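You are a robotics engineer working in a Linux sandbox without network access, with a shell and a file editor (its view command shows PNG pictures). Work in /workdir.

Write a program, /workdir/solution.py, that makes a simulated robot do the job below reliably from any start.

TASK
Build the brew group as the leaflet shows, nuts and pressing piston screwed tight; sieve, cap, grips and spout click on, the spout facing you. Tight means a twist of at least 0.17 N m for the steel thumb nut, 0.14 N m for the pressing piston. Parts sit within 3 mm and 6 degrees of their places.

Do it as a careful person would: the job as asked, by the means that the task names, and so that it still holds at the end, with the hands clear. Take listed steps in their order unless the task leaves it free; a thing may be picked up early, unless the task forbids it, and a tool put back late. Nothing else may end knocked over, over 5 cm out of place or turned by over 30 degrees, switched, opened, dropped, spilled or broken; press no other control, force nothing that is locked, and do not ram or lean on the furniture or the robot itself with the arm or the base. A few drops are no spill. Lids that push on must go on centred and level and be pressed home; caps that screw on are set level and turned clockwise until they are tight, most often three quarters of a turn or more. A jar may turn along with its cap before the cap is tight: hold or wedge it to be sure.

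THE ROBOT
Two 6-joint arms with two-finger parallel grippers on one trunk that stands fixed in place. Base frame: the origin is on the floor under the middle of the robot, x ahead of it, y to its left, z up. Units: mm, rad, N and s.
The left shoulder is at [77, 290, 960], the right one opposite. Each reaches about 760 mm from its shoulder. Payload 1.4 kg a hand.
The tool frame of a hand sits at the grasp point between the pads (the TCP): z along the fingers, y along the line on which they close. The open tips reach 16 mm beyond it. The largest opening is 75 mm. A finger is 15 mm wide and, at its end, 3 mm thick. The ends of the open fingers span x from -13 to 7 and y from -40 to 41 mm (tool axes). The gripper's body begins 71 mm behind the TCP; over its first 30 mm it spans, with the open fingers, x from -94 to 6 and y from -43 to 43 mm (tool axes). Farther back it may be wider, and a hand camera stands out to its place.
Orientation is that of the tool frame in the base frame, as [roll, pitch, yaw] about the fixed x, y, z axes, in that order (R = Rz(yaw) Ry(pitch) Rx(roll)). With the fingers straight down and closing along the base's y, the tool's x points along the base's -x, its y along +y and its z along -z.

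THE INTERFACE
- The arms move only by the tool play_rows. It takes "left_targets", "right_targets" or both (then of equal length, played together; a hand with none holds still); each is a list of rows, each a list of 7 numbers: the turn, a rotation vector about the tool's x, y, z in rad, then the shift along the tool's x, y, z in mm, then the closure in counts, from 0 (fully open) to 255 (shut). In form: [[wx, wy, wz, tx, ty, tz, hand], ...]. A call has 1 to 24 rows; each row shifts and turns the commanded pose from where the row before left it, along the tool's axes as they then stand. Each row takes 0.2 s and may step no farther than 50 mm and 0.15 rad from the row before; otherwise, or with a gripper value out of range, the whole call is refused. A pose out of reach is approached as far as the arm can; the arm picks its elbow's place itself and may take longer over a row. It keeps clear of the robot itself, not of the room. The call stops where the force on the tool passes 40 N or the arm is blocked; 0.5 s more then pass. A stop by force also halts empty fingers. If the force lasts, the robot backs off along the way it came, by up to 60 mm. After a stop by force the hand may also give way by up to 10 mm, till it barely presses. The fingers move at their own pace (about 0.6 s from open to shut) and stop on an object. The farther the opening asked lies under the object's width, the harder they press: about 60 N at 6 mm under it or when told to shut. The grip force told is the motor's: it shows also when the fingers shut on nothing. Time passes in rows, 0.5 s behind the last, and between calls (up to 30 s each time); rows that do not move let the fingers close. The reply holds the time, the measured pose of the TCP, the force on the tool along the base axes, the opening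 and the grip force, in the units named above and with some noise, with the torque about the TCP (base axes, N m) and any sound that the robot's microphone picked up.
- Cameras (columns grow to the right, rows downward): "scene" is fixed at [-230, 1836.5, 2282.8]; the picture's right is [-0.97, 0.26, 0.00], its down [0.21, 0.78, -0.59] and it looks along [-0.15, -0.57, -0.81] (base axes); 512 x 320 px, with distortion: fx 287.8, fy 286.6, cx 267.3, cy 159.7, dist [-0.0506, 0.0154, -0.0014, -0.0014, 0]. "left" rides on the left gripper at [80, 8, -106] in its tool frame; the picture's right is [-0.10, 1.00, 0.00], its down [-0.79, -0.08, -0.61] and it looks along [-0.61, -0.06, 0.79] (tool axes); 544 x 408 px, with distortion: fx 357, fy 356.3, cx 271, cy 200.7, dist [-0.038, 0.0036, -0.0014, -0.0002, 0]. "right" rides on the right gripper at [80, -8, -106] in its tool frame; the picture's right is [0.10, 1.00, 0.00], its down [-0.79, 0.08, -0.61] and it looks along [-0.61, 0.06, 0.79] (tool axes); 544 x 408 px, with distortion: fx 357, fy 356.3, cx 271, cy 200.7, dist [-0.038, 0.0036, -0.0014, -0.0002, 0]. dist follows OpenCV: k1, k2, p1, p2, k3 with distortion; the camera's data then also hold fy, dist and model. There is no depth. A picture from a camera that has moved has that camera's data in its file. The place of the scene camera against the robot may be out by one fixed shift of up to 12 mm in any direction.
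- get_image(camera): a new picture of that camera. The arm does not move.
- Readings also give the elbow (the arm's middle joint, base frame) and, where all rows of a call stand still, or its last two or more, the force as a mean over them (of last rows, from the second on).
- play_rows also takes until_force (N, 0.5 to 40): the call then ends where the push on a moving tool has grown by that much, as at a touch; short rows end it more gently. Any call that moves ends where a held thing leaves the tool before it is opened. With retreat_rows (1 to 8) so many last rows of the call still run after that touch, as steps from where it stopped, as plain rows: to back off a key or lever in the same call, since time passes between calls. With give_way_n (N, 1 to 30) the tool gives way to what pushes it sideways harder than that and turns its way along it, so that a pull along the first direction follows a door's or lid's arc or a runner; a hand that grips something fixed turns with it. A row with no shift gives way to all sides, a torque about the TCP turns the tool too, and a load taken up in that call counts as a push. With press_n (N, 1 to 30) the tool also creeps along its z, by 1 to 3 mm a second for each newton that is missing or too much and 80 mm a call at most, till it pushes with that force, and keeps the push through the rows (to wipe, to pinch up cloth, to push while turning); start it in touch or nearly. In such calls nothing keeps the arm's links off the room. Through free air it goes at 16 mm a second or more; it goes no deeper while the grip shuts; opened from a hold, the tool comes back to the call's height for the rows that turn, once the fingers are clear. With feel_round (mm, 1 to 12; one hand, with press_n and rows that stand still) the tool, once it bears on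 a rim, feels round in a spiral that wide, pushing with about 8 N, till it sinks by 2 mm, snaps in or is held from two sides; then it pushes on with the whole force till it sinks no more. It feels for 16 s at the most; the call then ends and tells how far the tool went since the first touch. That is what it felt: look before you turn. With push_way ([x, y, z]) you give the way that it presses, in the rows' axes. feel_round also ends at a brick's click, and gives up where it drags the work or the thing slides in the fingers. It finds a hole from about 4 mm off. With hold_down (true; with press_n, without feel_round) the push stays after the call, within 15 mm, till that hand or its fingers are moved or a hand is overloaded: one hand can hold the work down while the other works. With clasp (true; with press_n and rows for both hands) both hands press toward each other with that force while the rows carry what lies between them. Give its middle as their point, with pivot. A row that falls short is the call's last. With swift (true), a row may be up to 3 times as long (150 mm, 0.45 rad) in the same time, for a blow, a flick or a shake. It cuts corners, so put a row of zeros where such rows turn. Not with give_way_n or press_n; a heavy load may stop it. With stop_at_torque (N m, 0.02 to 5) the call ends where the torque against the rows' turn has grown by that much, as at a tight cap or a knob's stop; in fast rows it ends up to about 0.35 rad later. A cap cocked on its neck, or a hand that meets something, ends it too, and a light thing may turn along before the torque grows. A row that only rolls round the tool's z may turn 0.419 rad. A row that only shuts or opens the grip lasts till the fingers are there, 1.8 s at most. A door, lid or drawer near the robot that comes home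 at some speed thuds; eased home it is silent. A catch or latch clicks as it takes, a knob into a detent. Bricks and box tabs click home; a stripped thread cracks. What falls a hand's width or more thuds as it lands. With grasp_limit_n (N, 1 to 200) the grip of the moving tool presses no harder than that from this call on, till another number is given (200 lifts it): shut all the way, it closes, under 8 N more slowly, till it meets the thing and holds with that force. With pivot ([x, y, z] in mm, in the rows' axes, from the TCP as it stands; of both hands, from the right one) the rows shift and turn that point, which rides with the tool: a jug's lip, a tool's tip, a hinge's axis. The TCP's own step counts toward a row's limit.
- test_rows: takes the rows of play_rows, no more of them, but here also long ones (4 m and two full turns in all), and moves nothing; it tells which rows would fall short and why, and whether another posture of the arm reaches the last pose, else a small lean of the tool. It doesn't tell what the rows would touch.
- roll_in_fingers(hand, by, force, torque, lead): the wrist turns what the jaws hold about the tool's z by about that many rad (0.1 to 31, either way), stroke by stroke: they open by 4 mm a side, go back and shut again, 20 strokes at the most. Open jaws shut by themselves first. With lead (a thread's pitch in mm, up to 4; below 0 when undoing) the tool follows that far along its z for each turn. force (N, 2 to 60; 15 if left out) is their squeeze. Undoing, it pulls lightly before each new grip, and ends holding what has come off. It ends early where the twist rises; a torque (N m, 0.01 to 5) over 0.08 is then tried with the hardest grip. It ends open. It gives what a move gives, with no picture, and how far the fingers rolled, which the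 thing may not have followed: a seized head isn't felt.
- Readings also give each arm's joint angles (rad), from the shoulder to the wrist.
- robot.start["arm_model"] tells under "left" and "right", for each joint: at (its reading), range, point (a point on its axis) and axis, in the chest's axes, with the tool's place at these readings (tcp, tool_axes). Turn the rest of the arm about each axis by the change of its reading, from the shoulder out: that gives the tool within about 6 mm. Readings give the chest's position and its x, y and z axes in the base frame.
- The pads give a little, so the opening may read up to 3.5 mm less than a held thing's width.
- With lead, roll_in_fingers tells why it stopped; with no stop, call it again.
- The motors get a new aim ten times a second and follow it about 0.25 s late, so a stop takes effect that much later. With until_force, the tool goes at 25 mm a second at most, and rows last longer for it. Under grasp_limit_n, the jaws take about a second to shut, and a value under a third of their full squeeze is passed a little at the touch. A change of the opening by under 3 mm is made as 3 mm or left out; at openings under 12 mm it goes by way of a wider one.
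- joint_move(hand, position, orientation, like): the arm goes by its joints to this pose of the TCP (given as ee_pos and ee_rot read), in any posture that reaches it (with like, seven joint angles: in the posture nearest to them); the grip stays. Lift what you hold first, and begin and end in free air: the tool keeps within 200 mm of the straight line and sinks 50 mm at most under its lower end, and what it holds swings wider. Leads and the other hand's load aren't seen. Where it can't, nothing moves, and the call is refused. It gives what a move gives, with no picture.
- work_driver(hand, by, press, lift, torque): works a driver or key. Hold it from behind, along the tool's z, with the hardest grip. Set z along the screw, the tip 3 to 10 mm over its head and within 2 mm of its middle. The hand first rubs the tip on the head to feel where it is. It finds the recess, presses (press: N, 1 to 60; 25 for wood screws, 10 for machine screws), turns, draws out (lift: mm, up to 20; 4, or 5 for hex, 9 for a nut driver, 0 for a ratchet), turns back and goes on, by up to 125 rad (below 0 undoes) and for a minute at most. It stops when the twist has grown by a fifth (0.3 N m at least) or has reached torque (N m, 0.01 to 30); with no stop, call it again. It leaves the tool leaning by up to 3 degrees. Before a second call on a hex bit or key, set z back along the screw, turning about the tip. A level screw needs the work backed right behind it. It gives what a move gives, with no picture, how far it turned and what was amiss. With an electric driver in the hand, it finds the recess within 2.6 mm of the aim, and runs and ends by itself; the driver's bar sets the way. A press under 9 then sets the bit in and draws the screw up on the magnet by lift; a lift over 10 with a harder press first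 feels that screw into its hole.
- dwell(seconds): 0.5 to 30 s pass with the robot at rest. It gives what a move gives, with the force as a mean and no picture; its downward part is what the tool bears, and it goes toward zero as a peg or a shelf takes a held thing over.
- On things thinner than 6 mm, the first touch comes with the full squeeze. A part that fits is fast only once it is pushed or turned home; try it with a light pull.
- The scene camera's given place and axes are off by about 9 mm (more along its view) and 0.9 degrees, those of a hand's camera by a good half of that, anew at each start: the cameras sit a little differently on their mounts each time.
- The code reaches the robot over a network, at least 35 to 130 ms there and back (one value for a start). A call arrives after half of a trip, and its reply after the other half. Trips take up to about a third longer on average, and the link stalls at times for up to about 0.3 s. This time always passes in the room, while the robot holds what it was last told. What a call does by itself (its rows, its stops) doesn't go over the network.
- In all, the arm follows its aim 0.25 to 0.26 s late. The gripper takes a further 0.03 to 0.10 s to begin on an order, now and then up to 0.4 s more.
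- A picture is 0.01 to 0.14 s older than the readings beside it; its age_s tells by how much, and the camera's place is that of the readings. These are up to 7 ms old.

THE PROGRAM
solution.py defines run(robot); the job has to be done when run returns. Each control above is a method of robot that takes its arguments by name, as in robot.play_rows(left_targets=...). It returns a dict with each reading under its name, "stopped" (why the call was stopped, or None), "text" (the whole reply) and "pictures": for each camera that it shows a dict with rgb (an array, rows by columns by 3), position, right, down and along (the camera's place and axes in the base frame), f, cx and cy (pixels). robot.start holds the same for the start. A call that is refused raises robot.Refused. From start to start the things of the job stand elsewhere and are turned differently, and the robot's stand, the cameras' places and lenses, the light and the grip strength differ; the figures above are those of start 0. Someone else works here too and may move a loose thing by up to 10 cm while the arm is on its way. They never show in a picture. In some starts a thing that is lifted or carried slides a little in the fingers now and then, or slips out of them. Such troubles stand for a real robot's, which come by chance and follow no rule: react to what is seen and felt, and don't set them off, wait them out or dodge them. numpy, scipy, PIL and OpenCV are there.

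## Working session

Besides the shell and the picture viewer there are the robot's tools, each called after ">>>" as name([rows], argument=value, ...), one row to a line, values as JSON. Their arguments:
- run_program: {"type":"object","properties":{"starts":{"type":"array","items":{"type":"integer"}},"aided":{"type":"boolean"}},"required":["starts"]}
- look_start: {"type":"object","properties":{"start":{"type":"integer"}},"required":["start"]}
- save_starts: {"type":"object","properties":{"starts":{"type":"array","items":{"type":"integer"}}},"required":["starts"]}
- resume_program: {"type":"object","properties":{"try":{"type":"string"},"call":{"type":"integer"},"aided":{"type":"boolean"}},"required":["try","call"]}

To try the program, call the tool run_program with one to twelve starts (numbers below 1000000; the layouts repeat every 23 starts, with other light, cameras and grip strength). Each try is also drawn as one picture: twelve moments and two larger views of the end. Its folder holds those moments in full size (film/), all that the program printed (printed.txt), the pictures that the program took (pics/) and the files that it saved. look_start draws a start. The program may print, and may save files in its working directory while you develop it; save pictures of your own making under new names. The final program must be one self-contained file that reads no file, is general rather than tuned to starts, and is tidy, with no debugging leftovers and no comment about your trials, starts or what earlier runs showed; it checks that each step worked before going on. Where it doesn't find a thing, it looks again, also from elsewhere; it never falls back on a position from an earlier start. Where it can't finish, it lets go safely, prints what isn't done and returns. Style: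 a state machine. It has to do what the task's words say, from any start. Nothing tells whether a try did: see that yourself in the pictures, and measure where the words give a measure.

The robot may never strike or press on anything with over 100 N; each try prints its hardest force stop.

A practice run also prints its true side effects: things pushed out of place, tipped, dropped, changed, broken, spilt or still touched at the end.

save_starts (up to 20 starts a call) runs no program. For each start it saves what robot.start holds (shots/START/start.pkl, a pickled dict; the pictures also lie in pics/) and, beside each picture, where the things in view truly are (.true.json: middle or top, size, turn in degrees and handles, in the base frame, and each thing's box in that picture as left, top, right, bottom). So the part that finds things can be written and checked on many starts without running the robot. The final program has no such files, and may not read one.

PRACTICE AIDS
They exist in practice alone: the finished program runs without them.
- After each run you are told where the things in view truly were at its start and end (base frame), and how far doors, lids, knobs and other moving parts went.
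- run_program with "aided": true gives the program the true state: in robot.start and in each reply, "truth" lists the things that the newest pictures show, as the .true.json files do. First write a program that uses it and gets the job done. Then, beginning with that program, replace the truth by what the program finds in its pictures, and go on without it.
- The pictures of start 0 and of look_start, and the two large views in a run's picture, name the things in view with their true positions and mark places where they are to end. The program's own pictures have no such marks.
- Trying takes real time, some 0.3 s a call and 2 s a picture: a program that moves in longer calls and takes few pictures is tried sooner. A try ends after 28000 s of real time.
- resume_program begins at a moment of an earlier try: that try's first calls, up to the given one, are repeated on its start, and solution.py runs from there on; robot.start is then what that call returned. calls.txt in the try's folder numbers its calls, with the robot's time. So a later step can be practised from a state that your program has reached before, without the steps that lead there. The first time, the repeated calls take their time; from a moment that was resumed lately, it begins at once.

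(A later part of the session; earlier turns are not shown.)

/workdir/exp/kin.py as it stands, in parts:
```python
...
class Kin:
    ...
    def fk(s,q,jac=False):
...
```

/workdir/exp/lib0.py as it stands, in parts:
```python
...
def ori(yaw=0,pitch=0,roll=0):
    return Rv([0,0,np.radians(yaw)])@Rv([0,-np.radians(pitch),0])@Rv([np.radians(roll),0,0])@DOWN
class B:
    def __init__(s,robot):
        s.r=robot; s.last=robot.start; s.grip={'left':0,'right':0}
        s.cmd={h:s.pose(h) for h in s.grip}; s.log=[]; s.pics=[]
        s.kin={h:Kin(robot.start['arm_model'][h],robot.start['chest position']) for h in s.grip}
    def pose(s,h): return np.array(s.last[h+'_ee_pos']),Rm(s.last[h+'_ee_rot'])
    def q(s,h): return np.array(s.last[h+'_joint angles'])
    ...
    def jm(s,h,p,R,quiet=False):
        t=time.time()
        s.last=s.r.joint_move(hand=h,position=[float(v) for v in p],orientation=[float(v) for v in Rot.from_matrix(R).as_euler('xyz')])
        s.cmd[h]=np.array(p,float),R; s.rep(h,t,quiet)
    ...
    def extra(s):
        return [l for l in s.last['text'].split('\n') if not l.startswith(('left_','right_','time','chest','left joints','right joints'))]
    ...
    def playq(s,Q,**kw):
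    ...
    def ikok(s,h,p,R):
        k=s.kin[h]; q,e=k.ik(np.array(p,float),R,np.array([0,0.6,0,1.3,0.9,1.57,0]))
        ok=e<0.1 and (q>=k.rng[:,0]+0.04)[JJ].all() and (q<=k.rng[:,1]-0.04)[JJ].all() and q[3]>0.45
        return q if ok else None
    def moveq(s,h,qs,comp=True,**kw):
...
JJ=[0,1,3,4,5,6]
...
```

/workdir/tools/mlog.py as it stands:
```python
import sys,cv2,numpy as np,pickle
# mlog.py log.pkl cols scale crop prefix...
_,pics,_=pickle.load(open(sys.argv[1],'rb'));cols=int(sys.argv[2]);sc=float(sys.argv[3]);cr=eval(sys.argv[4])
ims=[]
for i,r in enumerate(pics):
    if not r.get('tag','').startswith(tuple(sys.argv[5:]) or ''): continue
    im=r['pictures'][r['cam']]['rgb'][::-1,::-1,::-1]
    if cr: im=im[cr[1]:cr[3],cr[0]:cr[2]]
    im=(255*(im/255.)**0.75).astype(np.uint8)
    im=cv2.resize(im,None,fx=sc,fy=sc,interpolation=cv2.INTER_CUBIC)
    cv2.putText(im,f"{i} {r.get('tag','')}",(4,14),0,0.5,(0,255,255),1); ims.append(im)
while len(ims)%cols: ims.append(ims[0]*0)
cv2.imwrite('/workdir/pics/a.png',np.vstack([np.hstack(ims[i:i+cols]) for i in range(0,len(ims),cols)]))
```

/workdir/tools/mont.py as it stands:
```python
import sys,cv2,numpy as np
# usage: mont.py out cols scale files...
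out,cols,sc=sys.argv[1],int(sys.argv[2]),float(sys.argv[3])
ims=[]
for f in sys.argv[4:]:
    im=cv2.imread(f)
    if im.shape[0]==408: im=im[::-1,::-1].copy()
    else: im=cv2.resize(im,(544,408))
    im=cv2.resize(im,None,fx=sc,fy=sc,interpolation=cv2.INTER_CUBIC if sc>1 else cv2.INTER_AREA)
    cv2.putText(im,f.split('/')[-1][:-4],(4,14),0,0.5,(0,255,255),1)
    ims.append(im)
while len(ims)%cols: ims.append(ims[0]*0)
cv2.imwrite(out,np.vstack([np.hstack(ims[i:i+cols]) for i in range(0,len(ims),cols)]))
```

View /workdir/pics/a.png

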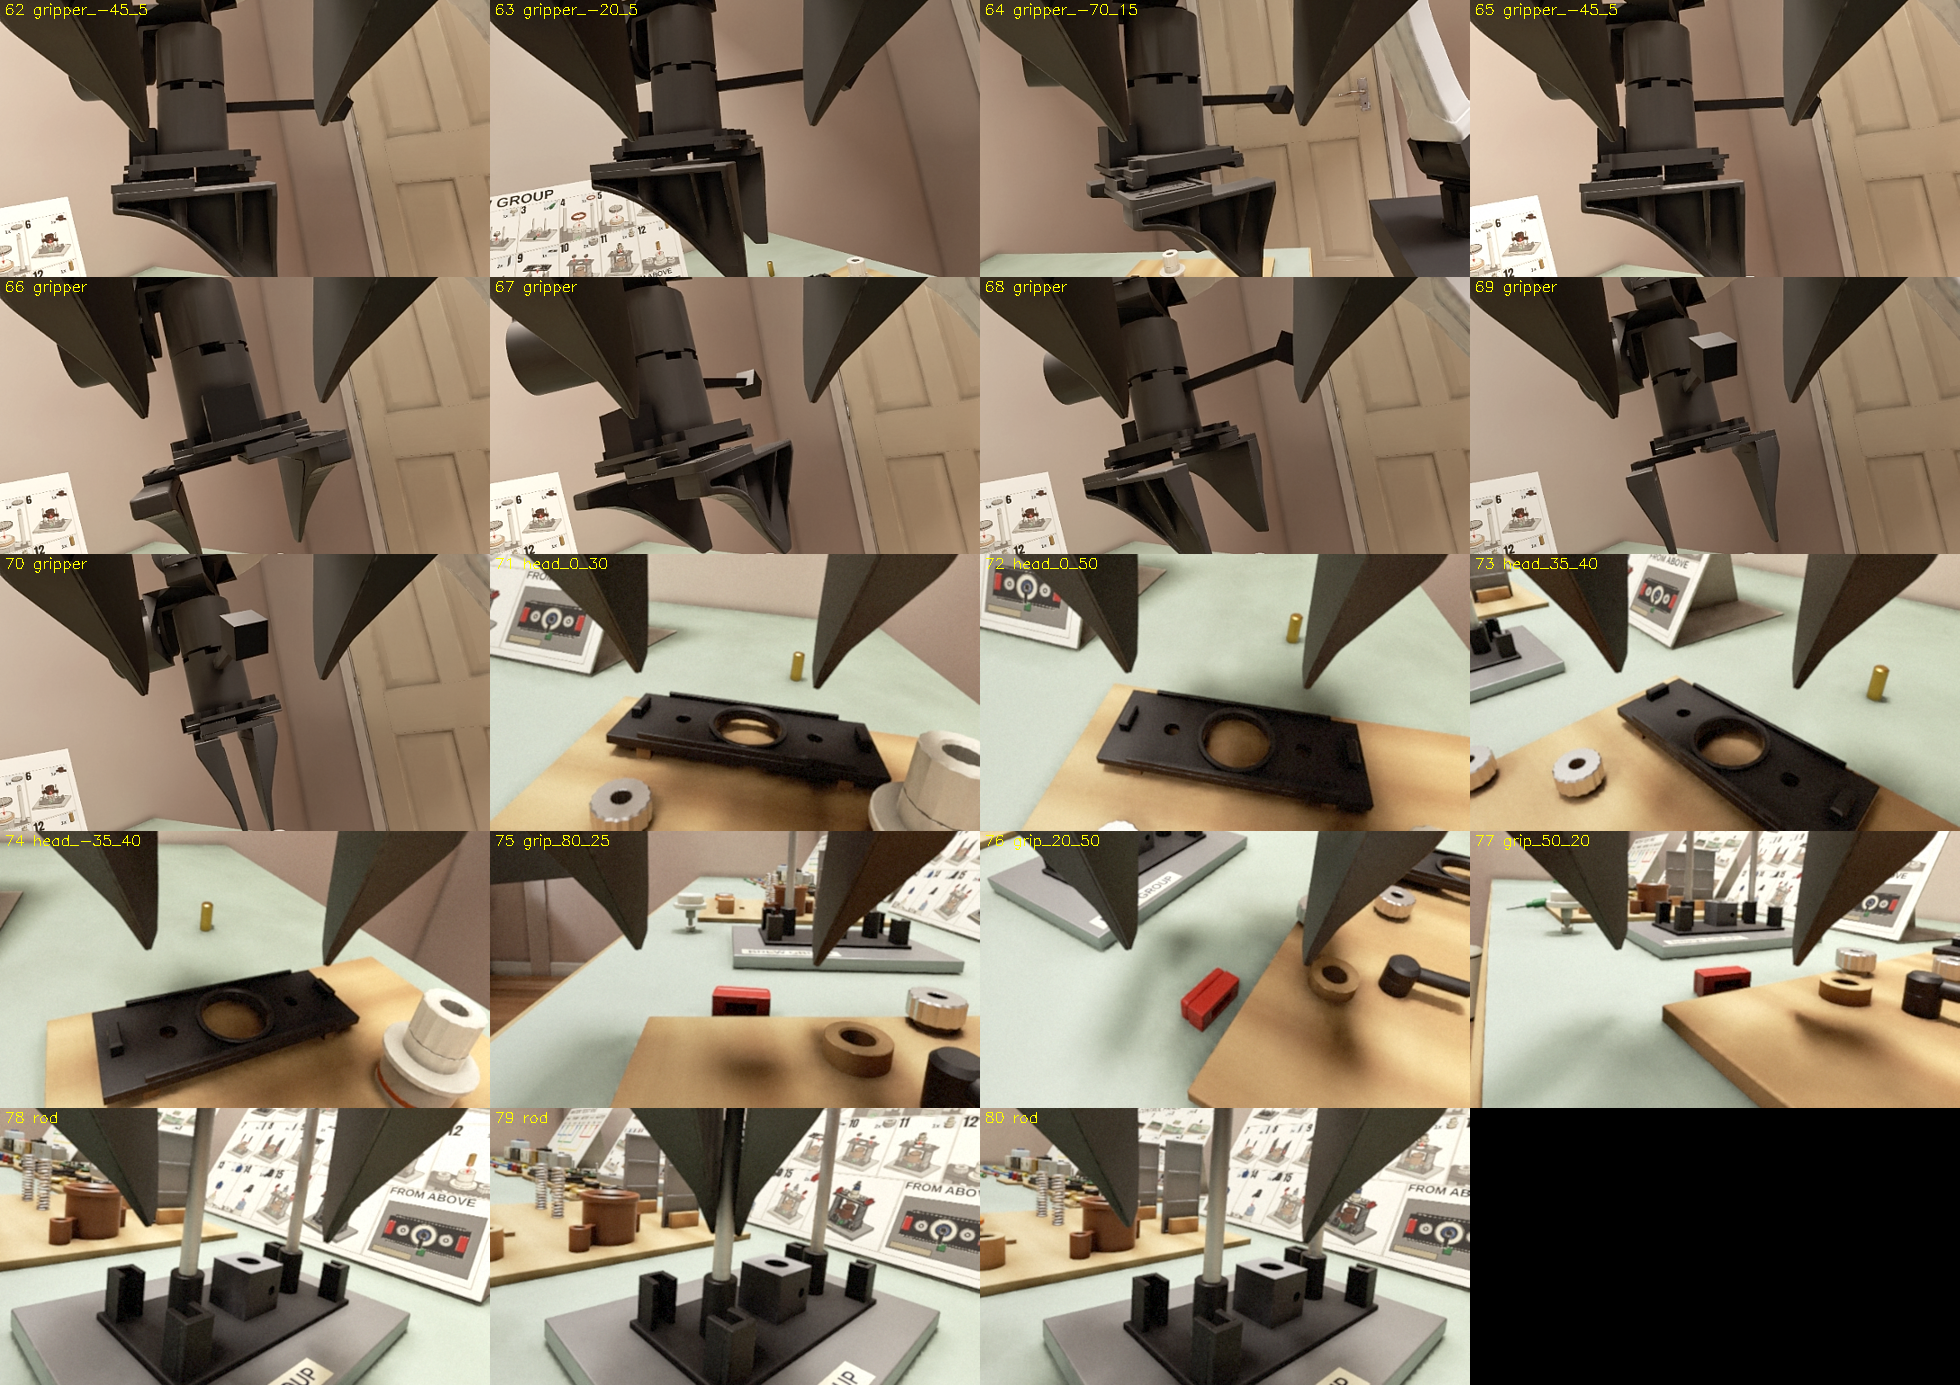

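```bash
cd /workdir; cat > solution.py <<'E'
import sys; sys.path.insert(0,'/workdir/exp')
from lib0 import *
def run(robot):
  sys.stdout=open('out.txt','w',buffering=1)
  b=B(robot); h='right'
  def setgrip(h,c):
        b.grip[h]=c; b.last=robot.play_rows(**{h+'_targets':[[0]*6+[c]]*2})
  b.jm(h,*b.pose(h),quiet=True)
  R=ori(34,50); rod=np.array([446,-38,815.]); v=np.array([np.cos(.6),np.sin(.6),0])
  b.moveq(h,[b.ikok(h,rod-60*v+[0,0,80],R),b.ikok(h,rod-60*v,R),b.ikok(h,rod,R)])
  setgrip(h,255)
  def show(t): print(t,b.last['time'],b.last[h+'_ee_pos'],b.last[h+'_contact_force'],b.last[h+'_ft_torque'],((b.q(h)-q0)*1000).round()[JJ],b.last['stopped'],b.extra() if not b.last['stopped'] else '')
  K=np.array([80,80,1,80,10,10,10.])
  for d,top in (([0,0,-1],30),([0,0,1],30),([-0.83,-0.56,0],30)):
    b.jm(h,*b.pose(h),quiet=True); q0=b.q(h); p0,R0,J,_,_=b.kin[h].fk(q0,True)
    for f in range(3,top+1,3):
        F=np.array(d)*f; b.playq({h:[q0+J[:3].T@F/1000/K]})
        show((f,(b.cmd[h][0]-b.pose(h)[0]).round()))
        if b.last['stopped'] or np.linalg.norm(b.pose(h)[0]-p0)>25: break
  for d,fs in (([0,0,-1],(10,25)),([0,0,1],(6,10,14,18)),([0.83,0.56,0],(6,10,14,18,24))):
    for f in fs:
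        b.jm(h,*b.pose(h),quiet=True); q0=b.q(h); p0,R0=b.pose(h)
        b.last=robot.play_rows(right_targets=[[0]*6+[255]]*12,press_n=f,push_way=[float(x) for x in R0.T@d])
        show(('press',d,f))
        b.last=robot.dwell(seconds=0.5); show('  after')
        if np.linalg.norm(b.pose(h)[0]-p0)>12:
            if d[2]>0: b.jm(h,p0-[0,0,15],R0)
            break
  setgrip(h,0)
E
```

```text
(no output)
```

>>> run_program(starts=[12], aided=true)

```text
start 12: the program ran to its end; ended at 76 s after 52 calls; force stops 1, the hardest at 40 N; side effects: bg base is still touched; picture: runs/008_start12/film.png
truly, at the start (base frame, mm): brew group base middle [486.0, -39.0, 810.0], turned -2.0 degrees; ejector piston middle [349.0, 44.0, 762.0], turned -129.0 degrees; locking pin middle [328.0, 263.0, 748.0], turned 71.0 degrees; piston ring middle [396.0, 271.0, 758.0], turned -91.0 degrees; brew cylinder middle [491.0, 150.0, 770.0], turned -152.0 degrees; long spring middle [486.0, 264.0, 777.0], turned -91.0 degrees; side frame middle [591.0, 257.0, 801.0], turned -91.0 degrees; long spring middle [487.0, 324.0, 777.0], turned -91.0 degrees; side frame middle [590.0, 167.0, 801.0], turned -91.0 degrees; head plate middle [591.0, -290.0, 763.0], turned -90.0 degrees; valve plunger middle [736.0, -328.0, 755.0], turned 169.0 degrees; coffee sieve middle [398.0, 341.0, 758.0], turned -91.0 degrees; steel thumb nut middle [480.0, -200.0, 755.0], turned -121.0 degrees; steel thumb nut middle [521.0, -244.0, 755.0], turned 178.0 degrees; pressing piston middle [518.0, -364.0, 778.0], turned -9.0 degrees; valve cap middle [410.0, -439.0, 760.0], turned 41.0 degrees
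truly, at the end (base frame, mm): brew group base middle [472.0, -9.0, 810.0], turned -22.0 degrees; ejector piston middle [349.0, 44.0, 762.0], turned -129.0 degrees; locking pin middle [328.0, 263.0, 748.0], turned 71.0 degrees; piston ring middle [396.0, 271.0, 758.0], turned -91.0 degrees; brew cylinder middle [491.0, 150.0, 770.0], turned -152.0 degrees; long spring middle [486.0, 264.0, 777.0], turned -91.0 degrees; side frame middle [591.0, 257.0, 801.0], turned -91.0 degrees; long spring middle [487.0, 324.0, 777.0], turned -91.0 degrees; side frame middle [590.0, 167.0, 801.0], turned -91.0 degrees; head plate middle [591.0, -290.0, 763.0], turned -90.0 degrees; coffee sieve middle [398.0, 341.0, 758.0], turned -91.0 degrees; steel thumb nut middle [480.0, -200.0, 755.0], turned -121.0 degrees; steel thumb nut middle [521.0, -244.0, 755.0], turned 178.0 degrees; pressing piston middle [518.0, -364.0, 778.0], turned -9.0 degrees; valve cap middle [410.0, -439.0, 760.0], turned 41.0 degrees; coffee spout middle [448.0, -267.0, 757.0], turned 5.0 degrees
```

```bash
cd /workdir; cat $(ls -d runs/* | tail -1)/out.txt | cut -c1-330
```

```text
(3, array([-12., -10., -17.])) 9.4 [436.9, -24.2, 816.2] [-0.1, -0.4, 2.0] [0.2, 0.12, 0.08] [ 2.  2.  2.  0. -2.  2.] None []
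(6, array([-25., -20., -33.])) 10.2 [436.2, -24.2, 814.9] [1.9, 0.5, 4.9] [0.15, 0.08, 0.07] [ 2.  3.  2.  0. -4.  2.] None []
(9, array([-39., -31., -47.])) 11.1 [435.5, -24.3, 813.7] [1.4, 1.0, 7.5] [0.13, 0.15, 0.08] [ 2.  7.  2.  0. -6.  4.] None []
(12, array([-53., -41., -60.])) 11.9 [434.0, -24.8, 811.9] [1.9, 0.8, 9.2] [0.22, 0.17, 0.08] [ 2.  9.  4.  7. -7.  4.] None []
(15, array([-68., -53., -72.])) 12.8 [433.2, -24.5, 810.7] [2.5, 2.9, 12.1] [0.12, 0.18, 0.15] [ 3. 10.  4.  7. -9.  5.] None []
(18, array([-87., -66., -88.])) 14.1 [436.3, -23.5, 815.8] [0.2, -1.0, 0.8] [0.04, 0.14, -0.01] [ 3.  2.  2.  0. -4.  2.] stopped in row 1 (right hand): the arm was blocked; the commanded pose is now the measured one 
(3, array([12., 10., 19.])) 15.8 [438.0, -23.9, 818.2] [-1.7, -0.8, -1.5] [0.07, 0.06, 0.05] [ 0. -2.  0.  0.  2. -2.] None ['stops so far: 1']
(6, array([22., 18., 38.])) 16.6 [438.8, -23.6, 819.5] [-2.1, -2.0, -3.6] [0.12, 0.05, 0.06] [ 0. -4.  0.  0.  2. -4.] None ['stops so far: 1']
(9, array([34., 26., 61.])) 18.0 [437.5, -24.3, 817.5] [0.3, 1.2, 0.3] [0.05, 0.14, 0.06] [-2.  0.  0.  0.  0. -2.] stopped in row 1 (right hand): the arm was blocked; the commanded pose is now the measured one 
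(3, array([-13., -10., -14.])) 19.7 [436.6, -23.4, 816.5] [1.2, 2.0, 1.3] [0.2, 0.14, 0.07] [ 2.  2.  2.  1. -2.  0.] None ['stops so far: 2']
(6, array([-27., -19., -28.])) 20.5 [435.9, -23.9, 816.0] [3.3, 1.6, 2.8] [0.14, 0.05, 0.07] [ 2.  2.  2.  1. -3.  2.] None ['stops so far: 2']
(9, array([-41., -30., -39.])) 21.3 [434.3, -23.7, 814.5] [5.1, 2.9, 2.6] [0.14, 0.08, 0.08] [ 3.  3.  2.  8. -5.  3.] None ['stops so far: 2']
(12, array([-56., -41., -49.])) 22.2 [433.2, -23.4, 813.5] [6.9, 4.1, 3.1] [0.1, 0.07, 0.13] [ 3.  3.  2. 10. -7.  3.] None ['stops so far: 2']
(15, array([-76., -51., -63.])) 23.5 [436.6, -23.7, 816.8] [1.5, -1.1, -3.2] [0.25, 0.0, 0.06] [ 2.  0.  2.  0. -3.  0.] stopped in row 1 (right hand): the arm was blocked; the commanded pose is now the measured one 
('press', [0, 0, -1], 10) 27.4 [437.4, -24.0, 814.9] [-7.5, -5.6, 13.2] [-0.07, 0.27, 0.07] [  0.   7.   2. -13.   0.   0.] None ['stops so far: 3']
  after 28.6 [437.2, -23.7, 815.0] [-6.6, -5.2, 13.0] [-0.04, 0.26, 0.06] [  2.   7.   4. -13.   0.   0.] None ['stops so far: 3']
('press', [0, 0, -1], 25) 31.7 [438.9, -22.2, 813.8] [-2.7, -2.0, 4.8] [-0.07, 0.1, 0.11] [ -2.  14.   2. -28.  -9.  -4.] stopped in row 9 (right hand): the force on the tool passed its limit at 40 N (the readings are from after the stop); the commanded pose is now the measured one 
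  after 32.9 [438.9, -22.3, 814.0] [-1.9, -1.0, 3.3] [-0.01, 0.06, 0.03] [ -2.  14.   2. -28.  -9.  -4.] None ['stops so far: 4, the hardest at 40 N']
('press', [0, 0, 1], 6) 36.7 [439.1, -22.4, 816.9] [5.4, 2.9, -10.6] [0.24, -0.2, 0.16] [ 0. -5. -6. 16.  0.  0.] None ['stops so far: 4, the hardest at 40 N']
  after 37.9 [439.0, -22.5, 816.8] [6.4, 3.3, -9.5] [0.27, -0.18, 0.1] [ 0. -5. -6. 18.  0.  0.] None ['stops so far: 4, the hardest at 40 N']
('press', [0, 0, 1], 10) 41.8 [439.5, -22.8, 817.3] [4.9, 3.8, -12.0] [0.72, -0.74, 0.13] [ 0. -7. -7. 17.  0.  0.] None ['stops so far: 4, the hardest at 40 N']
  after 42.9 [439.5, -22.8, 817.4] [5.8, 3.1, -12.5] [0.71, -0.69, 0.16] [ 0. -7. -7. 19.  0.  0.] None ['stops so far: 4, the hardest at 40 N']
('press', [0, 0, 1], 14) 46.8 [436.2, -25.6, 821.5] [4.3, 2.7, -12.6] [0.69, -0.68, 0.12] [ -1. -28. -14.  70.  -2.  -2.] None ['stops so far: 4, the hardest at 40 N']
  after 47.9 [436.2, -25.6, 821.6] [4.7, 3.2, -13.9] [0.72, -0.66, 0.11] [ -1. -28. -14.  72.  -2.  -2.] None ['stops so far: 4, the hardest at 40 N']
('press', [0, 0, 1], 18) 51.9 [427.4, -31.8, 829.2] [4.7, 3.2, -14.2] [0.66, -0.64, 0.1] [ -1. -50. -27. 138.  -2.  -2.] None ['stops so far: 4, the hardest at 40 N']
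  after 53.0 [427.4, -31.8, 829.3] [3.8, 3.7, -14.8] [0.64, -0.6, 0.07] [ -1. -50. -27. 140.  -2.  -2.] None ['stops so far: 4, the hardest at 40 N']
r [435.5 -25.6 803.6] err [-7.   1.3 12.7] [0.1 0.6 0.9] dq [  6. -51.   7.  52. -12.  -1.] None [-9.9, -4.2, 5.7] 1.09 ['stops so far: 4, the hardest at 40 N']
('press', [0.83, 0.56, 0], 6) 57.9 [430.3, -21.0, 816.7] [-7.4, -4.1, 0.3] [0.66, -1.38, -0.16] [ 0.  2. -3.  5.  0. -1.] None ['stops so far: 4, the hardest at 40 N']
  after 59.0 [430.4, -20.9, 816.7] [-8.1, -4.2, -0.4] [0.63, -1.37, -0.16] [ 0.  2. -3.  5.  0. -1.] None ['stops so far: 4, the hardest at 40 N']
('press', [0.83, 0.56, 0], 10) 62.9 [431.3, -20.0, 817.4] [-12.3, -6.3, 3.0] [0.72, -1.55, -0.26] [  0.   4. -19.  30.   0.  -2.] None ['stops so far: 4, the hardest at 40 N']
  after 64.0 [431.3, -19.9, 817.4] [-11.1, -7.2, 2.4] [0.65, -1.53, -0.22] [  0.   4. -19.  30.   0.  -2.] None ['stops so far: 4, the hardest at 40 N']
('press', [0.83, 0.56, 0], 14) 68.0 [432.3, -15.7, 819.5] [-15.2, -6.6, 6.1] [0.66, -1.68, -0.3] [  2.   9. -44.  61.  -2.   0.] None ['stops so far: 4, the hardest at 40 N']
  after 69.1 [432.3, -15.5, 819.5] [-16.0, -7.2, 5.9] [0.64, -1.66, -0.32] [  4.   9. -44.  61.  -2.   0.] None ['stops so far: 4, the hardest at 40 N']
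('press', [0.83, 0.56, 0], 18) 73.0 [434.4, 18.9, 821.9] [-15.2, -2.7, 3.9] [0.26, -1.61, -0.13] [  31.   72. -143.   99.  -64.  -12.] None ['stops so far: 4, the hardest at 40 N']
  after 74.2 [434.4, 19.4, 821.8] [-13.7, -2.6, 3.7] [0.28, -1.55, -0.09] [  31.   74. -144.   99.  -66.  -14.] None ['stops so far: 4, the hardest at 40 N']
```

```bash
cd /workdir
cat > src/a_base.py <<'E'
"""Builds the brew group with two soft arms and their hand cameras.

Every thing has a geometric model that is fitted to the edges in the pictures. The same fits calibrate
the arms, find the loose parts, tell how a part sits in the fingers and check it once it is placed.
Lengths are in mm, angles in rad, poses are 4 x 4 matrices in the robot's base frame.
"""
import itertools

import cv2
import numpy as np
from scipy.spatial import ConvexHull, cKDTree
from scipy.spatial.transform import Rotation

DEG = np.pi / 180
X, Y, Z = np.eye(3)


# ---------------------------------------------------------------- poses

def unit(v):
    v = np.asarray(v, float)
    return v / (np.linalg.norm(v, axis=-1, keepdims=True) + 1e-12)


def wrap(angle, period=2 * np.pi):
    return (angle + period / 2) % period - period / 2


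def rot(vector):
    return cv2.Rodrigues(np.asarray(vector, float))[0]


def rotvec(R):
    return Rotation.from_matrix(R[..., :3, :3]).as_rotvec()


def pose(p=(0, 0, 0), R=None):
    T = np.eye(4)
    T[:3, 3] = p
    if R is not None:
        T[:3, :3] = R
    return T


def shift(x=0.0, y=0.0, z=0.0):
    return pose((x, y, z))


def turn(axis, angle):
    return pose(R=rot(np.asarray(axis) * angle))


def inv(T):
    return pose(-T[:3, :3].T @ T[:3, 3], T[:3, :3].T)


def apply(T, points):
    return np.asarray(points) @ T[:3, :3].T + T[:3, 3]


def nudge(T, twist):
    """T moved by a shift and a turn along its own axes."""
    return T @ pose(twist[:3], rot(twist[3:]))


def offset(A, B):
    """The twist that nudges A to B."""
    D = inv(A) @ B
    return np.r_[D[:3, 3], rotvec(D)]


def yaw_of(T):
    return np.arctan2(T[1, 0], T[0, 0])


def angle_between(a, b):
    return np.arccos(np.clip(unit(a) @ unit(b), -1, 1))


def swing(a, b):
    """The smallest rotation that takes direction a to direction b."""
    axis = np.cross(a, b)
    if np.linalg.norm(axis) < 1e-9:
        axis = np.cross(a, X if abs(unit(a)[0]) < 0.9 else Y)
    return rot(unit(axis) * angle_between(a, b))


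E
cat > src/b_solid.py <<'E'
# ---------------------------------------------------------------- solids

def spread(length, spacing):
    """Evenly spread fractions along a length, ends left out."""
    count = max(1, int(length / spacing + 0.637))
    return (np.arange(count) + 0.5) / count


class Hull:
    """A convex piece of a solid."""

    def __init__(self, corners):
        self.corners = np.array(corners, float)
        self.hull = ConvexHull(self.corners)
        equations = self.hull.equations
        self.planes = equations[np.unique(equations.round(3) + 0.0, axis=0, return_index=True)[1]]

    def creases(self, spacing):
        """Rows of point, tangent and the two face normals along the edges."""
        normals, found = self.hull.equations[:, :3], {}
        for face, others in enumerate(self.hull.neighbors):
            for k, other in enumerate(others):
                if normals[face] @ normals[other] < 0.999:
                    found[tuple(sorted(np.delete(self.hull.simplices[face], k)))] = normals[face], normals[other]
        rows = []
        for (i, j), (n1, n2) in sorted(found.items()):
            a, way = self.corners[i], self.corners[j] - self.corners[i]
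            rows += [[a + s * way, unit(way), n1, n2] for s in spread(np.linalg.norm(way), spacing)]
        return np.array(rows)

    def surface(self, spacing):
        """Rows of point and normal on the faces."""
        rows = []
        for plane in self.planes:
            normal = plane[:3]
            R = swing(Z, normal)
            flat = self.corners[abs(self.corners @ normal + plane[3]) < 0.01] @ R
            low, size = flat.min(0), np.ptp(flat, axis=0)
            grid = np.array(list(itertools.product(spread(size[0], spacing), spread(size[1], spacing), [0])))
            points = (low + grid * size) @ R.T
            rows += [[p, normal] for p in points[self.distance(points) < 0.02]]
        return np.array(rows)

    def distance(self, points):
        return (points @ self.planes[:, :3].T + self.planes[:, 3]).max(-1)

    def holds(self, points):
        return self.distance(points) < 0

    def hides(self, points, eye):
        a = points @ self.planes[:, :3].T + self.planes[:, 3]
        b = self.planes[:, :3] @ eye + self.planes[:, 3] - a + 1e-12
        t = -a / b
        return np.where(b < 0, t, 0).max(1).clip(0) < np.where(b > 0, t, 1).min(1).clip(None, 1)


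def box(x, y, z):
    return Hull(list(itertools.product(x, y, z)))


class Turned:
    """A turned piece of a solid: a closed profile of (radius, height), counter-clockwise, round the z of T."""

    def __init__(self, profile, T=None):
        self.T = np.eye(4) if T is None else T
        self.back = inv(self.T)
        self.a = np.array(profile, float)
        self.way = np.roll(self.a, -1, 0) - self.a
        self.normal = unit(self.way[:, ::-1] * [1, -1])

    def _ring(self, rz, angles, placed=True):
        local = np.stack(np.broadcast_arrays(rz[0] * np.cos(angles), rz[0] * np.sin(angles), rz[1]), -1)
        return apply(self.T, local) if placed else local @ self.T[:3, :3].T

    def along(self, spacing):
        """Rows of (radius, height, radial normal, axial normal) along the profile."""
        return np.array([[*(a + s * way), *n] for a, way, n in zip(self.a, self.way, self.normal)
                         for s in spread(np.linalg.norm(way), spacing) if a[0] + s * way[0] > 0.01])

    def creases(self, spacing):
        rows = []
        for a, n1, n2 in zip(self.a, np.roll(self.normal, 1, 0), self.normal):
            if a[0] > 0.01:
                angles = 2 * np.pi * spread(2 * np.pi * a[0], min(spacing, a[0] / 2.1))
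                rows.append(np.stack([self._ring(a, angles), self._ring((1, 0), angles + np.pi / 2, False),
                                      self._ring(n1, angles, False), self._ring(n2, angles, False)], 1))
        return np.concatenate(rows)

    def surface(self, spacing):
        rows = []
        for row in self.along(spacing):
            angles = 2 * np.pi * spread(2 * np.pi * row[0], spacing)
            rows.append(np.stack([self._ring(row[:2], angles), self._ring(row[2:], angles, False)], 1))
        return np.concatenate(rows)

    def outline(self, rows, eye):
        """Point, tangent and normal where the lines of sight graze the given rows of the profile."""
        e = apply(self.back, eye)
        r, z, nr, nz = rows.T
        cos = (r + nz * (z - e[2]) / nr) / (np.hypot(e[0], e[1]) + 1e-9)
        keep = abs(cos) < 0.98
        half = np.arccos(cos[keep])
        angles = np.arctan2(e[1], e[0]) + np.r_[half, -half]
        r, z, nr, nz = np.tile(rows[keep], (2, 1)).T
        return self._ring((r, z), angles), self._ring((-nz, nr), angles, False), self._ring((nr, nz), angles, False)

    def holds(self, points):
        p = apply(self.back, points)
        r, z = np.hypot(p[..., 0], p[..., 1])[..., None], p[..., 2:]
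        s = (z - self.a[:, 1]) / (self.way[:, 1] + 1e-12)
        return ((s >= 0) & (s < 1) & (self.a[:, 0] + s * self.way[:, 0] > r)).sum(-1) % 2 == 1

    def hides(self, points, eye):
        p = apply(self.back, points)
        d = apply(self.back, eye) - p
        middle = np.array([0, 0, (self.a[:, 1].min() + self.a[:, 1].max()) / 2])
        reach = np.hypot(self.a[:, 0], self.a[:, 1] - middle[2]).max()
        t = (((middle - p) * d).sum(1) / (d * d).sum(1)).clip(0, 1)
        near = np.linalg.norm(p + t[:, None] * d - middle, axis=1) < reach
        p, d = p[near], d[near]
        pp, pd, dd = [(u[:, :2] * v[:, :2]).sum(1, keepdims=True) for u, v in ((p, p), (p, d), (d, d))]
        nr, nz = self.normal.T
        e, f = (self.normal * self.a).sum(1) - nz * p[:, 2:], -nz * d[:, 2:]
        a, b, c = nr ** 2 * dd - f * f + 1e-12, nr ** 2 * pd - e * f, nr ** 2 * pp - e * e
        square = np.where(abs(nr) < 1e-6, 0, b * b - a * c)
        hit = np.zeros(len(p), bool)
        for sign in (-1, 1):
            t = (-b + sign * np.sqrt(square.clip(0))) / a
            dr = np.sqrt((pp + t * (2 * pd + t * dd)).clip(0)) - self.a[:, 0]
            dz = p[:, 2:] + t * d[:, 2:] - self.a[:, 1]
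            s = (dr * self.way[:, 0] + dz * self.way[:, 1]) / (self.way ** 2).sum(1)
            hit |= ((square >= 0) & (t > 0) & (t < 1) & (s >= 0) & (s <= 1) & (abs(dr * nr + dz * nz) < 0.01)).any(1)
        near[near] = hit
        return near


def rod(radius, low, high, T=None):
    return Turned([(0, low), (radius, low), (radius, high), (0, high)], T)


def tube(inner, outer, low, high, T=None):
    return Turned([(inner, low), (outer, low), (outer, high), (inner, high)], T)


def drawn(corners, normal, spacing=1.5):
    """Edge rows for a closed line on a face: a label, or the mouth of a hole."""
    corners = np.array(corners, float)
    return np.array([[a + s * (b - a), unit(b - a), normal, normal] for a, b in zip(corners, np.roll(corners, -1, 0))
                     for s in spread(np.linalg.norm(b - a), spacing)])


def mouth(centre, normal, radius):
    angles = 2 * np.pi * spread(2 * np.pi * radius, 1.0)
    R, zero = swing(Z, normal), 0 * angles
    out, across = np.c_[np.cos(angles), np.sin(angles), zero] @ R.T, np.c_[-np.sin(angles), np.cos(angles), zero] @ R.T
    normals = np.tile(normal, (len(angles), 1))
    return np.stack([centre + radius * out, across, normals, normals], 1)


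class Solid:
    """A rigid shape, with points along its edges (for the pictures) and on its faces (for clearances)."""

    def __init__(self, pieces, marks=(), spacing=1.2, grain=3.0):
        self.pieces = pieces
        rows = np.concatenate([piece.creases(spacing) for piece in pieces])
        angles = 2 * np.pi * spread(16, 1)[:, None, None]
        around = rows[:, 0] + 0.1 * (np.cos(angles) * rows[:, 2] + np.sin(angles) * np.cross(rows[:, 1], rows[:, 2]))
        filled = self.holds(around).sum(0)
        self.creases = np.concatenate([rows[(filled != 8) & (filled != 16)], *marks])
        self.flanks = [(piece, piece.along(spacing)) for piece in pieces if isinstance(piece, Turned)]
        self.flanks = [(piece, rows[rows[:, 2] > 0.1]) for piece, rows in self.flanks]
        faces = np.concatenate([piece.surface(grain) for piece in pieces])
        self.faces = faces[~self.holds(faces[:, 0] + 0.1 * faces[:, 1])]
        cloud = np.concatenate([self.creases[:, 0], self.faces[:, 0]])
        self.extremes = cloud[ConvexHull(cloud).vertices]
        self.cloud = cloud[np.unique((cloud / grain).round(), axis=0, return_index=True)[1]]
        self.middle = (cloud.min(0) + cloud.max(0)) / 2
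        self.radius = np.linalg.norm(cloud - self.middle, axis=1).max()

    def holds(self, points):
        return np.any([piece.holds(points) for piece in self.pieces], 0)

    def hides(self, points, eye):
        """Which of the points this solid hides from the eye, all in its own frame."""
        d = eye - points
        t = (((self.middle - points) * d).sum(1) / (d * d).sum(1)).clip(0, 1)
        near = np.linalg.norm(points + t[:, None] * d - self.middle, axis=1) < self.radius + 1
        if near.any():
            near[near] = np.any([piece.hides(points[near], eye) for piece in self.pieces], 0)
        return near

    def edges(self, eye):
        """Point, tangent, outward direction and 'is on the outline' for the edges that the eye sees."""
        p, t, n1, n2 = self.creases.transpose(1, 0, 2)
        f1, f2 = ((eye - p) * n1).sum(1) > 0, ((eye - p) * n2).sum(1) > 0
        front = f1 | f2
        found = [(p[front], t[front], unit(n1 + n2)[front], (f1 != f2)[front])]
        for piece, rows in self.flanks:
            p, t, n = piece.outline(rows, eye)
            found.append((p, t, n, np.ones(len(p), bool)))
        p, t, n, rim = [np.concatenate(column) for column in zip(*found)]
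        seen = ~self.hides(p + 0.15 * n, eye)
        return p[seen], t[seen], n[seen], rim[seen]


E
cat > src/d_vision.py <<'E'
# ---------------------------------------------------------------- fitting solids to pictures

class Link:
    """One pose in a chain of poses. With a spread (six sigmas along its own axes, or a covariance) a fit may move it."""

    def __init__(self, T, spread=None):
        self.T, self.prior, self.information = T.copy(), T.copy(), None
        if spread is not None:
            spread = np.asarray(spread, float)
            self.information = np.diag(spread ** -2) if spread.ndim == 1 else np.linalg.inv(spread)
        self.covariance = None


def sigmas(length, degrees):
    return np.r_[np.broadcast_to(length, 3), np.broadcast_to(degrees, 3) * DEG]


def chained(links):
    T = np.eye(4)
    for link in links:
        T = T @ link.T
    return T


class Picture:
    """A camera's picture with its lens."""

    def __init__(self, data):
        self.rgb = np.ascontiguousarray(data["rgb"])
        self.height, self.width = self.rgb.shape[:2]
        self.f = np.array([data["f"], data.get("fy", data["f"])])
        self.centre = np.array([data["cx"], data["cy"]])
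        self.dist = np.array(data.get("dist", np.zeros(5)), float)
        self.smooth = cv2.GaussianBlur(self.rgb.astype(np.float32), (0, 0), 0.6)
        self.fields = {}

    def project(self, points):
        k1, k2, p1, p2, _ = self.dist
        x, y = np.moveaxis((points[..., :2] / points[..., 2:].clip(5)).clip(-1.6, 1.6), -1, 0)
        r = x * x + y * y
        gain = 1 + r * (k1 + r * k2)
        return np.stack([x * gain + 2 * p1 * x * y + p2 * (r + 2 * x * x),
                         y * gain + 2 * p2 * x * y + p1 * (r + 2 * y * y)], -1) * self.f + self.centre

    def rays(self, pixels):
        rays = np.c_[(np.reshape(pixels, (-1, 2)) - self.centre) / self.f, np.ones(np.size(pixels) // 2)]
        for _ in range(3):
            rays[:, :2] += (np.reshape(pixels, (-1, 2)) - self.project(rays)) / self.f
        return rays

    def inside(self, pixels, margin=3):
        return ((pixels > margin) & (pixels < [self.width - 1 - margin, self.height - 1 - margin])).all(-1)

    def sample(self, pixels, image=None):
        grid = np.asarray(pixels, np.float32).reshape(len(pixels), -1, 2)
        image = self.smooth if image is None else image
        values = cv2.remap(image, grid, None, cv2.INTER_LINEAR, borderMode=cv2.BORDER_REPLICATE)
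        return values.reshape(np.shape(pixels)[:-1] + image.shape[2:])

    def field(self, blur):
        """Edge strength as a vector at twice the edge's angle, so that crossing edges cancel."""
        if not self.fields:
            gx, gy = cv2.Sobel(self.smooth, -1, 1, 0) / 8, cv2.Sobel(self.smooth, -1, 0, 1) / 8
            mean = np.full((1, 3), 1 / 3)
            xx, yy, xy, level = [cv2.transform(a, mean) for a in (gx * gx, gy * gy, gx * gy, self.smooth)]
            peak = cv2.dilate(xx + yy, np.ones((3, 3))) + (1.5 + 0.025 * level) ** 2
            self.fields[0] = np.dstack([xx - yy, 2 * xy]) / peak[..., None]
        if blur not in self.fields:
            self.fields[blur] = cv2.GaussianBlur(self.fields[0], (0, 0), blur)
        return self.fields[blur]

    def nearest_edges(self, pixels, normals, reach):
        """For each pixel, how far along its normal the likeliest edge lies, and how clear that edge is (0 to 1)."""
        steps = np.arange(-reach - 1.5, reach + 1.6, 0.5)
        line = pixels[:, None] + steps[:, None] * normals[:, None]
        aside = (normals[:, ::-1] * [1, -1])[:, None]
        left, middle, right = [self.sample(line + s * aside) for s in (-1, 0, 1)]
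        profile = (left + middle + right) / 3
        across = ((profile[:, 2:] - profile[:, :-2]) ** 2).mean(2)
        lengthwise = ((left - right)[:, 1:-1] ** 2).mean(2) / 4
        slope = np.sqrt(across)
        noise = (1.2 + 0.02 * profile[:, 1:-1].mean(2)) ** 2
        clear = (across / (across + 5 * lengthwise + noise))[:, 1:-1]
        before, here, after = slope[:, :-2], slope[:, 1:-1], slope[:, 2:]
        steps = steps[2:-2]
        worth = ((here >= before) & (here > after)) * clear * np.sqrt(here) * np.exp(-(steps / reach) ** 2)
        best = (np.arange(len(pixels)), worth.argmax(1))
        fine = 0.25 * (before - after)[best] / ((before - 2 * here + after)[best] - 1e-6)
        return steps[best[1]] + fine.clip(-0.5, 0.5), clear[best] * (worth[best] > 0)


class Shown:
    """A solid at the end of a chain of links. With no weight it only hides others."""

    def __init__(self, solid, links, weight=1.0):
        self.solid, self.links, self.weight = solid, links, weight


class View:
    """A picture, the chain of links to its camera, and what it shows."""

    def __init__(self, picture, camera, shown=()):
        self.picture, self.camera, self.shown = picture, camera, list(shown)

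    def hidden(self, points, but=None):
        """Which points (base frame) lie behind one of the shown solids."""
        eye, hidden = chained(self.camera)[:3, 3], np.zeros(len(points), bool)
        for other in self.shown:
            if other is not but:
                back = inv(chained(other.links))
                hidden |= other.solid.hides(apply(back, points), apply(back, eye))
        return hidden

    def edges(self, item, most=500):
        """The edge points of an item that this view sees, in the item's frame."""
        T = chained(item.links)
        to_camera = inv(chained(self.camera)) @ T
        edges = item.solid.edges(inv(to_camera)[:3, 3])
        ahead = apply(to_camera, edges[0])
        keep = np.flatnonzero((ahead[:, 2] > 20) & self.picture.inside(self.picture.project(ahead)))
        keep = keep[~self.hidden(apply(T, edges[0][keep] + 0.3 * edges[2][keep]), item)]
        if len(keep) > most:
            keep = keep[np.linspace(0, len(keep) - 1, most).astype(int)]
        return [column[keep] for column in edges]

    def traced(self, item, edges):
        """Where edge points fall: in the camera's frame, as pixels, and their outward normals in the picture."""
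        to_camera = inv(chained(self.camera)) @ chained(item.links)
        points = apply(to_camera, edges[0])
        pixels = self.picture.project(points)
        along, out = [self.picture.project(points + 0.05 * way @ to_camera[:3, :3].T) - pixels for way in edges[1:3]]
        normals = unit(along[:, ::-1] * [1, -1])
        return points, pixels, normals * np.where((normals * out).sum(1) < 0, -1, 1)[:, None]

    def best_shift(self, pixels, normals, reach, step=1, weights=None):
        """The shift of a set of edge pixels that lays it best on the picture's edges, and its score."""
        span = np.arange(-(reach // step), reach // step + 1) * step
        shifts = np.stack(np.meshgrid(span, span), -1).reshape(-1, 2)
        weights = np.ones(len(pixels)) if weights is None else weights
        doubled = np.c_[normals[:, 0] ** 2 - normals[:, 1] ** 2, 2 * normals[:, 0] * normals[:, 1]] * weights[:, None]
        field = self.picture.sample(shifts[:, None].astype(np.float32) + pixels.astype(np.float32),
                                    self.picture.field(0.8 * step))
        scores = field.reshape(len(shifts), -1) @ doubled.ravel().astype(np.float32) / weights.sum()
        return shifts[scores.argmax()], float(scores.max())

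    def support(self, item, outline_only=True):
        """The share of an item's edge points that lie on an edge of the picture, and how many are in view."""
        edges = self.edges(item)
        if outline_only:
            edges = [column[edges[3]] for column in edges]
        if len(edges[0]) < 5:
            return 0.0, 0
        _, pixels, normals = self.traced(item, edges)
        miss, clear = self.picture.nearest_edges(pixels, normals, 2)
        return float(np.mean(clear * np.exp(-(miss / 1.2) ** 2))), len(miss)


def chain_columns(links, points, pulls):
    """For each movable link of a chain, how its twist moves the points along their pulls."""
    T = np.eye(4)
    for link in links:
        T = T @ link.T
        if link.information is not None:
            yield link, np.c_[pulls @ T[:3, :3], np.cross(points - T[:3, 3], pulls) @ T[:3, :3]]


def fit(views, reaches=(5, 3, 2, 1.5), most=400):
    """Moves the movable links until the edges of the shown solids lie on those of the pictures."""
    pairs = [(view, item) for view in views for item in view.shown if item.weight]
    links = {id(link): link for view, item in pairs for link in view.camera + item.links
             if link.information is not None}
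    slots = {key: slice(6 * k, 6 * k + 6) for k, key in enumerate(links)}
    size, edges = 6 * len(links), {}
    for round_, reach in enumerate(reaches):
        rows, misses, weights = [np.zeros((0, size))], [[]], [[]]
        for k, (view, item) in enumerate(pairs):
            if round_ % 2 == 0:
                edges[k] = view.edges(item, most)
            if len(edges[k][0]) < 5:
                continue
            points, pixels, normals = view.traced(item, edges[k])
            miss, clear = view.picture.nearest_edges(pixels, normals, reach)
            flat = normals * view.picture.f / points[:, 2:]
            camera = chained(view.camera)
            pulls = np.c_[flat, -(flat * points[:, :2]).sum(1) / points[:, 2]] @ camera[:3, :3].T
            J = np.zeros((len(miss), size))
            for sign, chain in ((1, item.links), (-1, view.camera)):
                for link, columns in chain_columns(chain, apply(camera, points), pulls):
                    J[:, slots[id(link)]] += sign * columns
            rows.append(J)
            misses.append(miss)
            weights.append(item.weight * clear ** 2 * np.where(edges[k][3], 1.0, 0.6))
        J, miss, weight = np.concatenate(rows), np.concatenate(misses), np.concatenate(weights)
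        prior, pull = np.zeros((size, size)), np.zeros(size)
        for key, link in links.items():
            prior[slots[key], slots[key]] = link.information
            pull[slots[key]] = link.information @ offset(link.T, link.prior)
        step = np.zeros(size)
        for scale in (0.6, 0.4, 0.3):
            weighted = J.T * (weight / (1 + ((miss - J @ step) / (scale * reach)) ** 2))
            normal = weighted @ J + prior
            step = np.linalg.solve(normal, weighted @ miss + pull)
        for key, link in links.items():
            link.T = nudge(link.T, step[slots[key]])
    covariance = np.linalg.inv(normal)
    for key, link in links.items():
        link.covariance = covariance[slots[key], slots[key]]


E
cat > tools/dev.py <<'E'
"""dev helpers: loads src/*.py into one namespace"""
import os
os.environ.setdefault('OMP_NUM_THREADS','1'); os.environ.setdefault('OPENBLAS_NUM_THREADS','1')
import glob,pickle,json,time,sys
for _f in sorted(glob.glob('/workdir/src/*.py')): exec(compile(open(_f).read(),_f,'exec'))
np.set_printoptions(suppress=True,linewidth=170,precision=2)
def camT(d): return pose(d['position'],Rotation.from_matrix(np.c_[d['right'],d['down'],d['along']]).as_matrix())
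def toolT(s,h): return pose(s[h+'_ee_pos'],Rotation.from_euler('xyz',s[h+'_ee_rot']).as_matrix())
def overlay(view,sc=2,crop=None,items=None,gamma=0.7,pad=25,size=None,text=None):
    im=(255*(view.picture.rgb[...,::-1]/255.)**gamma).astype(np.uint8); P=[]
    for it in (items if items is not None else [i for i in view.shown if i.weight]):
        e=view.edges(it,3000)
        if len(e[0]): P.append((view.traced(it,e)[1],e[3]))
    x0,y0,x1,y1=0,0,544,408
    if crop is not None:
        c=view.picture.project(apply(inv(chained(view.camera))@chained(crop.links),crop.solid.extremes)).clip(0,[544,408])
        m=(c.min(0)+c.max(0))/2; r=int(max(np.ptp(c,axis=0))/2+pad); x0,y0=int(m[0]-r),int(m[1]-r); x1,y1=x0+2*r,y0+2*r
        im=cv2.copyMakeBorder(im,400,400,400,400,0)[y0+400:y1+400,x0+400:x1+400]
        if size: sc=size/(2*r)
    im=cv2.resize(im,(round((x1-x0)*sc),round((y1-y0)*sc)),interpolation=cv2.INTER_CUBIC)
    for px,rim in P:
        for p,r in zip(((px-[x0,y0]+0.5)*sc).astype(int),rim):
            if 0<=p[0]<im.shape[1] and 0<=p[1]<im.shape[0]: im[p[1]:p[1]+1+(sc>2.5),p[0]:p[0]+1+(sc>2.5)]=(0,255,0) if r else (255,0,255)
    im=im[::-1,::-1].copy()
    if text: cv2.putText(im,text,(3,13),0,0.45,(0,0,0),3); cv2.putText(im,text,(3,13),0,0.45,(0,255,255),1)
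    return im
def sheet(ims,cols,name='/workdir/pics/a.png'):
    ims=list(ims)
    while len(ims)%cols: ims.append(ims[0]*0)
    cv2.imwrite(name,np.vstack([np.hstack(ims[i:i+cols]) for i in range(0,len(ims),cols)]))
def load(run):
    _,pics,start=pickle.load(open(f'/workdir/runs/{run}/log.pkl','rb')); truth={}
    for r in [start]+pics:
        for t in r['truth']: truth.setdefault(t['name'],{})[tuple(t['centre'])]=t
    return pics,start,{k:list(v.values()) for k,v in truth.items()}
def truthT(t): return shift(*t['centre'][:2],t['foot_top_z'][0])@turn(Z,t['yaw']*DEG)
def coarse(view,link,reach=48,rolls=(-6,-4,-2,0,2,4,6),step=3):
    """turn the camera link so that the edges match"""
    best=None; T0=link.T.copy(); E=[(it,view.edges(it,150)) for it in view.shown if it.weight]
    for r in rolls:
        link.T=T0@turn(Z,r*DEG)
        tr=[view.traced(it,e) for it,e in E if len(e[0])]
        if not tr: link.T=T0; return 0
        px=np.concatenate([t[1] for t in tr]); n=np.concatenate([t[2] for t in tr])
        s,sc=view.best_shift(px,n,reach,step)
        if best is None or sc>best[0]:
            a,b=view.picture.rays([px.mean(0),px.mean(0)+s]); best=sc,link.T@pose(R=swing(b,a))
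    link.T=best[1]; return best[0]
def fit_params(build,P,free,views,items,rounds=(3,2,2,1.5,1.5,1.5),psig=1.0):
    """joint fit of shape parameters and links; items: Shown objects that use build(P)"""
    for reach in rounds:
        S=build(P)
        for it in items: it.solid=S
        Sp=[build({**P,k:P[k]+0.01}) for k in free]
        links={id(l):l for v in views for it in v.shown if it.weight for l in v.camera+it.links if l.information is not None}
        slots={k:slice(6*i,6*i+6) for i,k in enumerate(links)}; n=6*len(links); N=n+len(free)
        H=np.zeros((N,N)); g=np.zeros(N); H[n:,n:]=np.eye(len(free))/psig**2*5; tot=[]
        for k,l in links.items(): H[slots[k],slots[k]]+=l.information; g[slots[k]]+=l.information@offset(l.T,l.prior)
        for v in views:
            for it in v.shown:
                if not it.weight: continue
                e=v.edges(it,2000)
                if len(e[0])<5: continue
                pts,px,nm=v.traced(it,e); miss,clear=v.picture.nearest_edges(px,nm,reach)
                flat=nm*v.picture.f/pts[:,2:]; C=chained(v.camera)
                pulls=np.c_[flat,-(flat*pts[:,:2]).sum(1)/pts[:,2]]@C[:3,:3].T; J=np.zeros((len(miss),N))
                for sg,ch in ((1,it.links),(-1,v.camera)):
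                    for l,c in chain_columns(ch,apply(C,pts),pulls): J[:,slots[id(l)]]+=sg*c
                w=it.weight*clear**2/(1+(miss/(0.4*reach))**2)
                if any(it is i for i in items):
                    T=chained(it.links); eye=apply(inv(T),C[:3,3])
                    for k,s in enumerate(Sp):
                        allp=np.concatenate([s.creases[:,0]]+[pc.outline(rows,eye)[0] for pc,rows in s.flanks])
                        d,i=cKDTree(allp).query(e[0]); dp=(allp[i]-e[0])*(d<0.05)[:,None]/0.01
                        J[:,n+k]=((dp@T[:3,:3].T)*pulls).sum(1)
                    tot.append((np.sum(w*miss**2),w.sum()))
                u=np.flatnonzero(abs(J).sum(0)); Ju=J[:,u]; H[np.ix_(u,u)]+=(Ju.T*w)@Ju; g[u]+=(Ju.T*w)@miss
        d=np.linalg.solve(H,g)
        for k,l in links.items(): l.T=nudge(l.T,d[slots[k]])
        for k,name in enumerate(free): P[name]+=d[n+k]
    sd=np.sqrt(np.diag(np.linalg.inv(H)))[n:]; tot=np.sum(tot,0)
    print('rms %.2f'%np.sqrt(tot[0]/tot[1]),', '.join(f'{k}={P[k]:.2f}'+('?' if s>0.2 else '') for k,s in zip(free,sd)))
    S=build(P)
    for it in items: it.solid=S
    return P
E
python3 - <<'E'
import sys; sys.path.insert(0,'/workdir/tools')
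from dev import *
pics,start,truth=load('007_start14')
ims=[]
for r in pics:
    if r['tag']=='fing' and r['cam']=='left' and round(r['state']['left_gripper_width']) in (75,40,22,0):
        im=(255*(r['pictures']['left']['rgb'][::-1,::-1,::-1]/255.)**0.55).astype(np.uint8)[:280]
        ims.append(cv2.resize(im,None,fx=1.5,fy=1.5))
sheet(ims,2)
E
```

```text
(no output)
```

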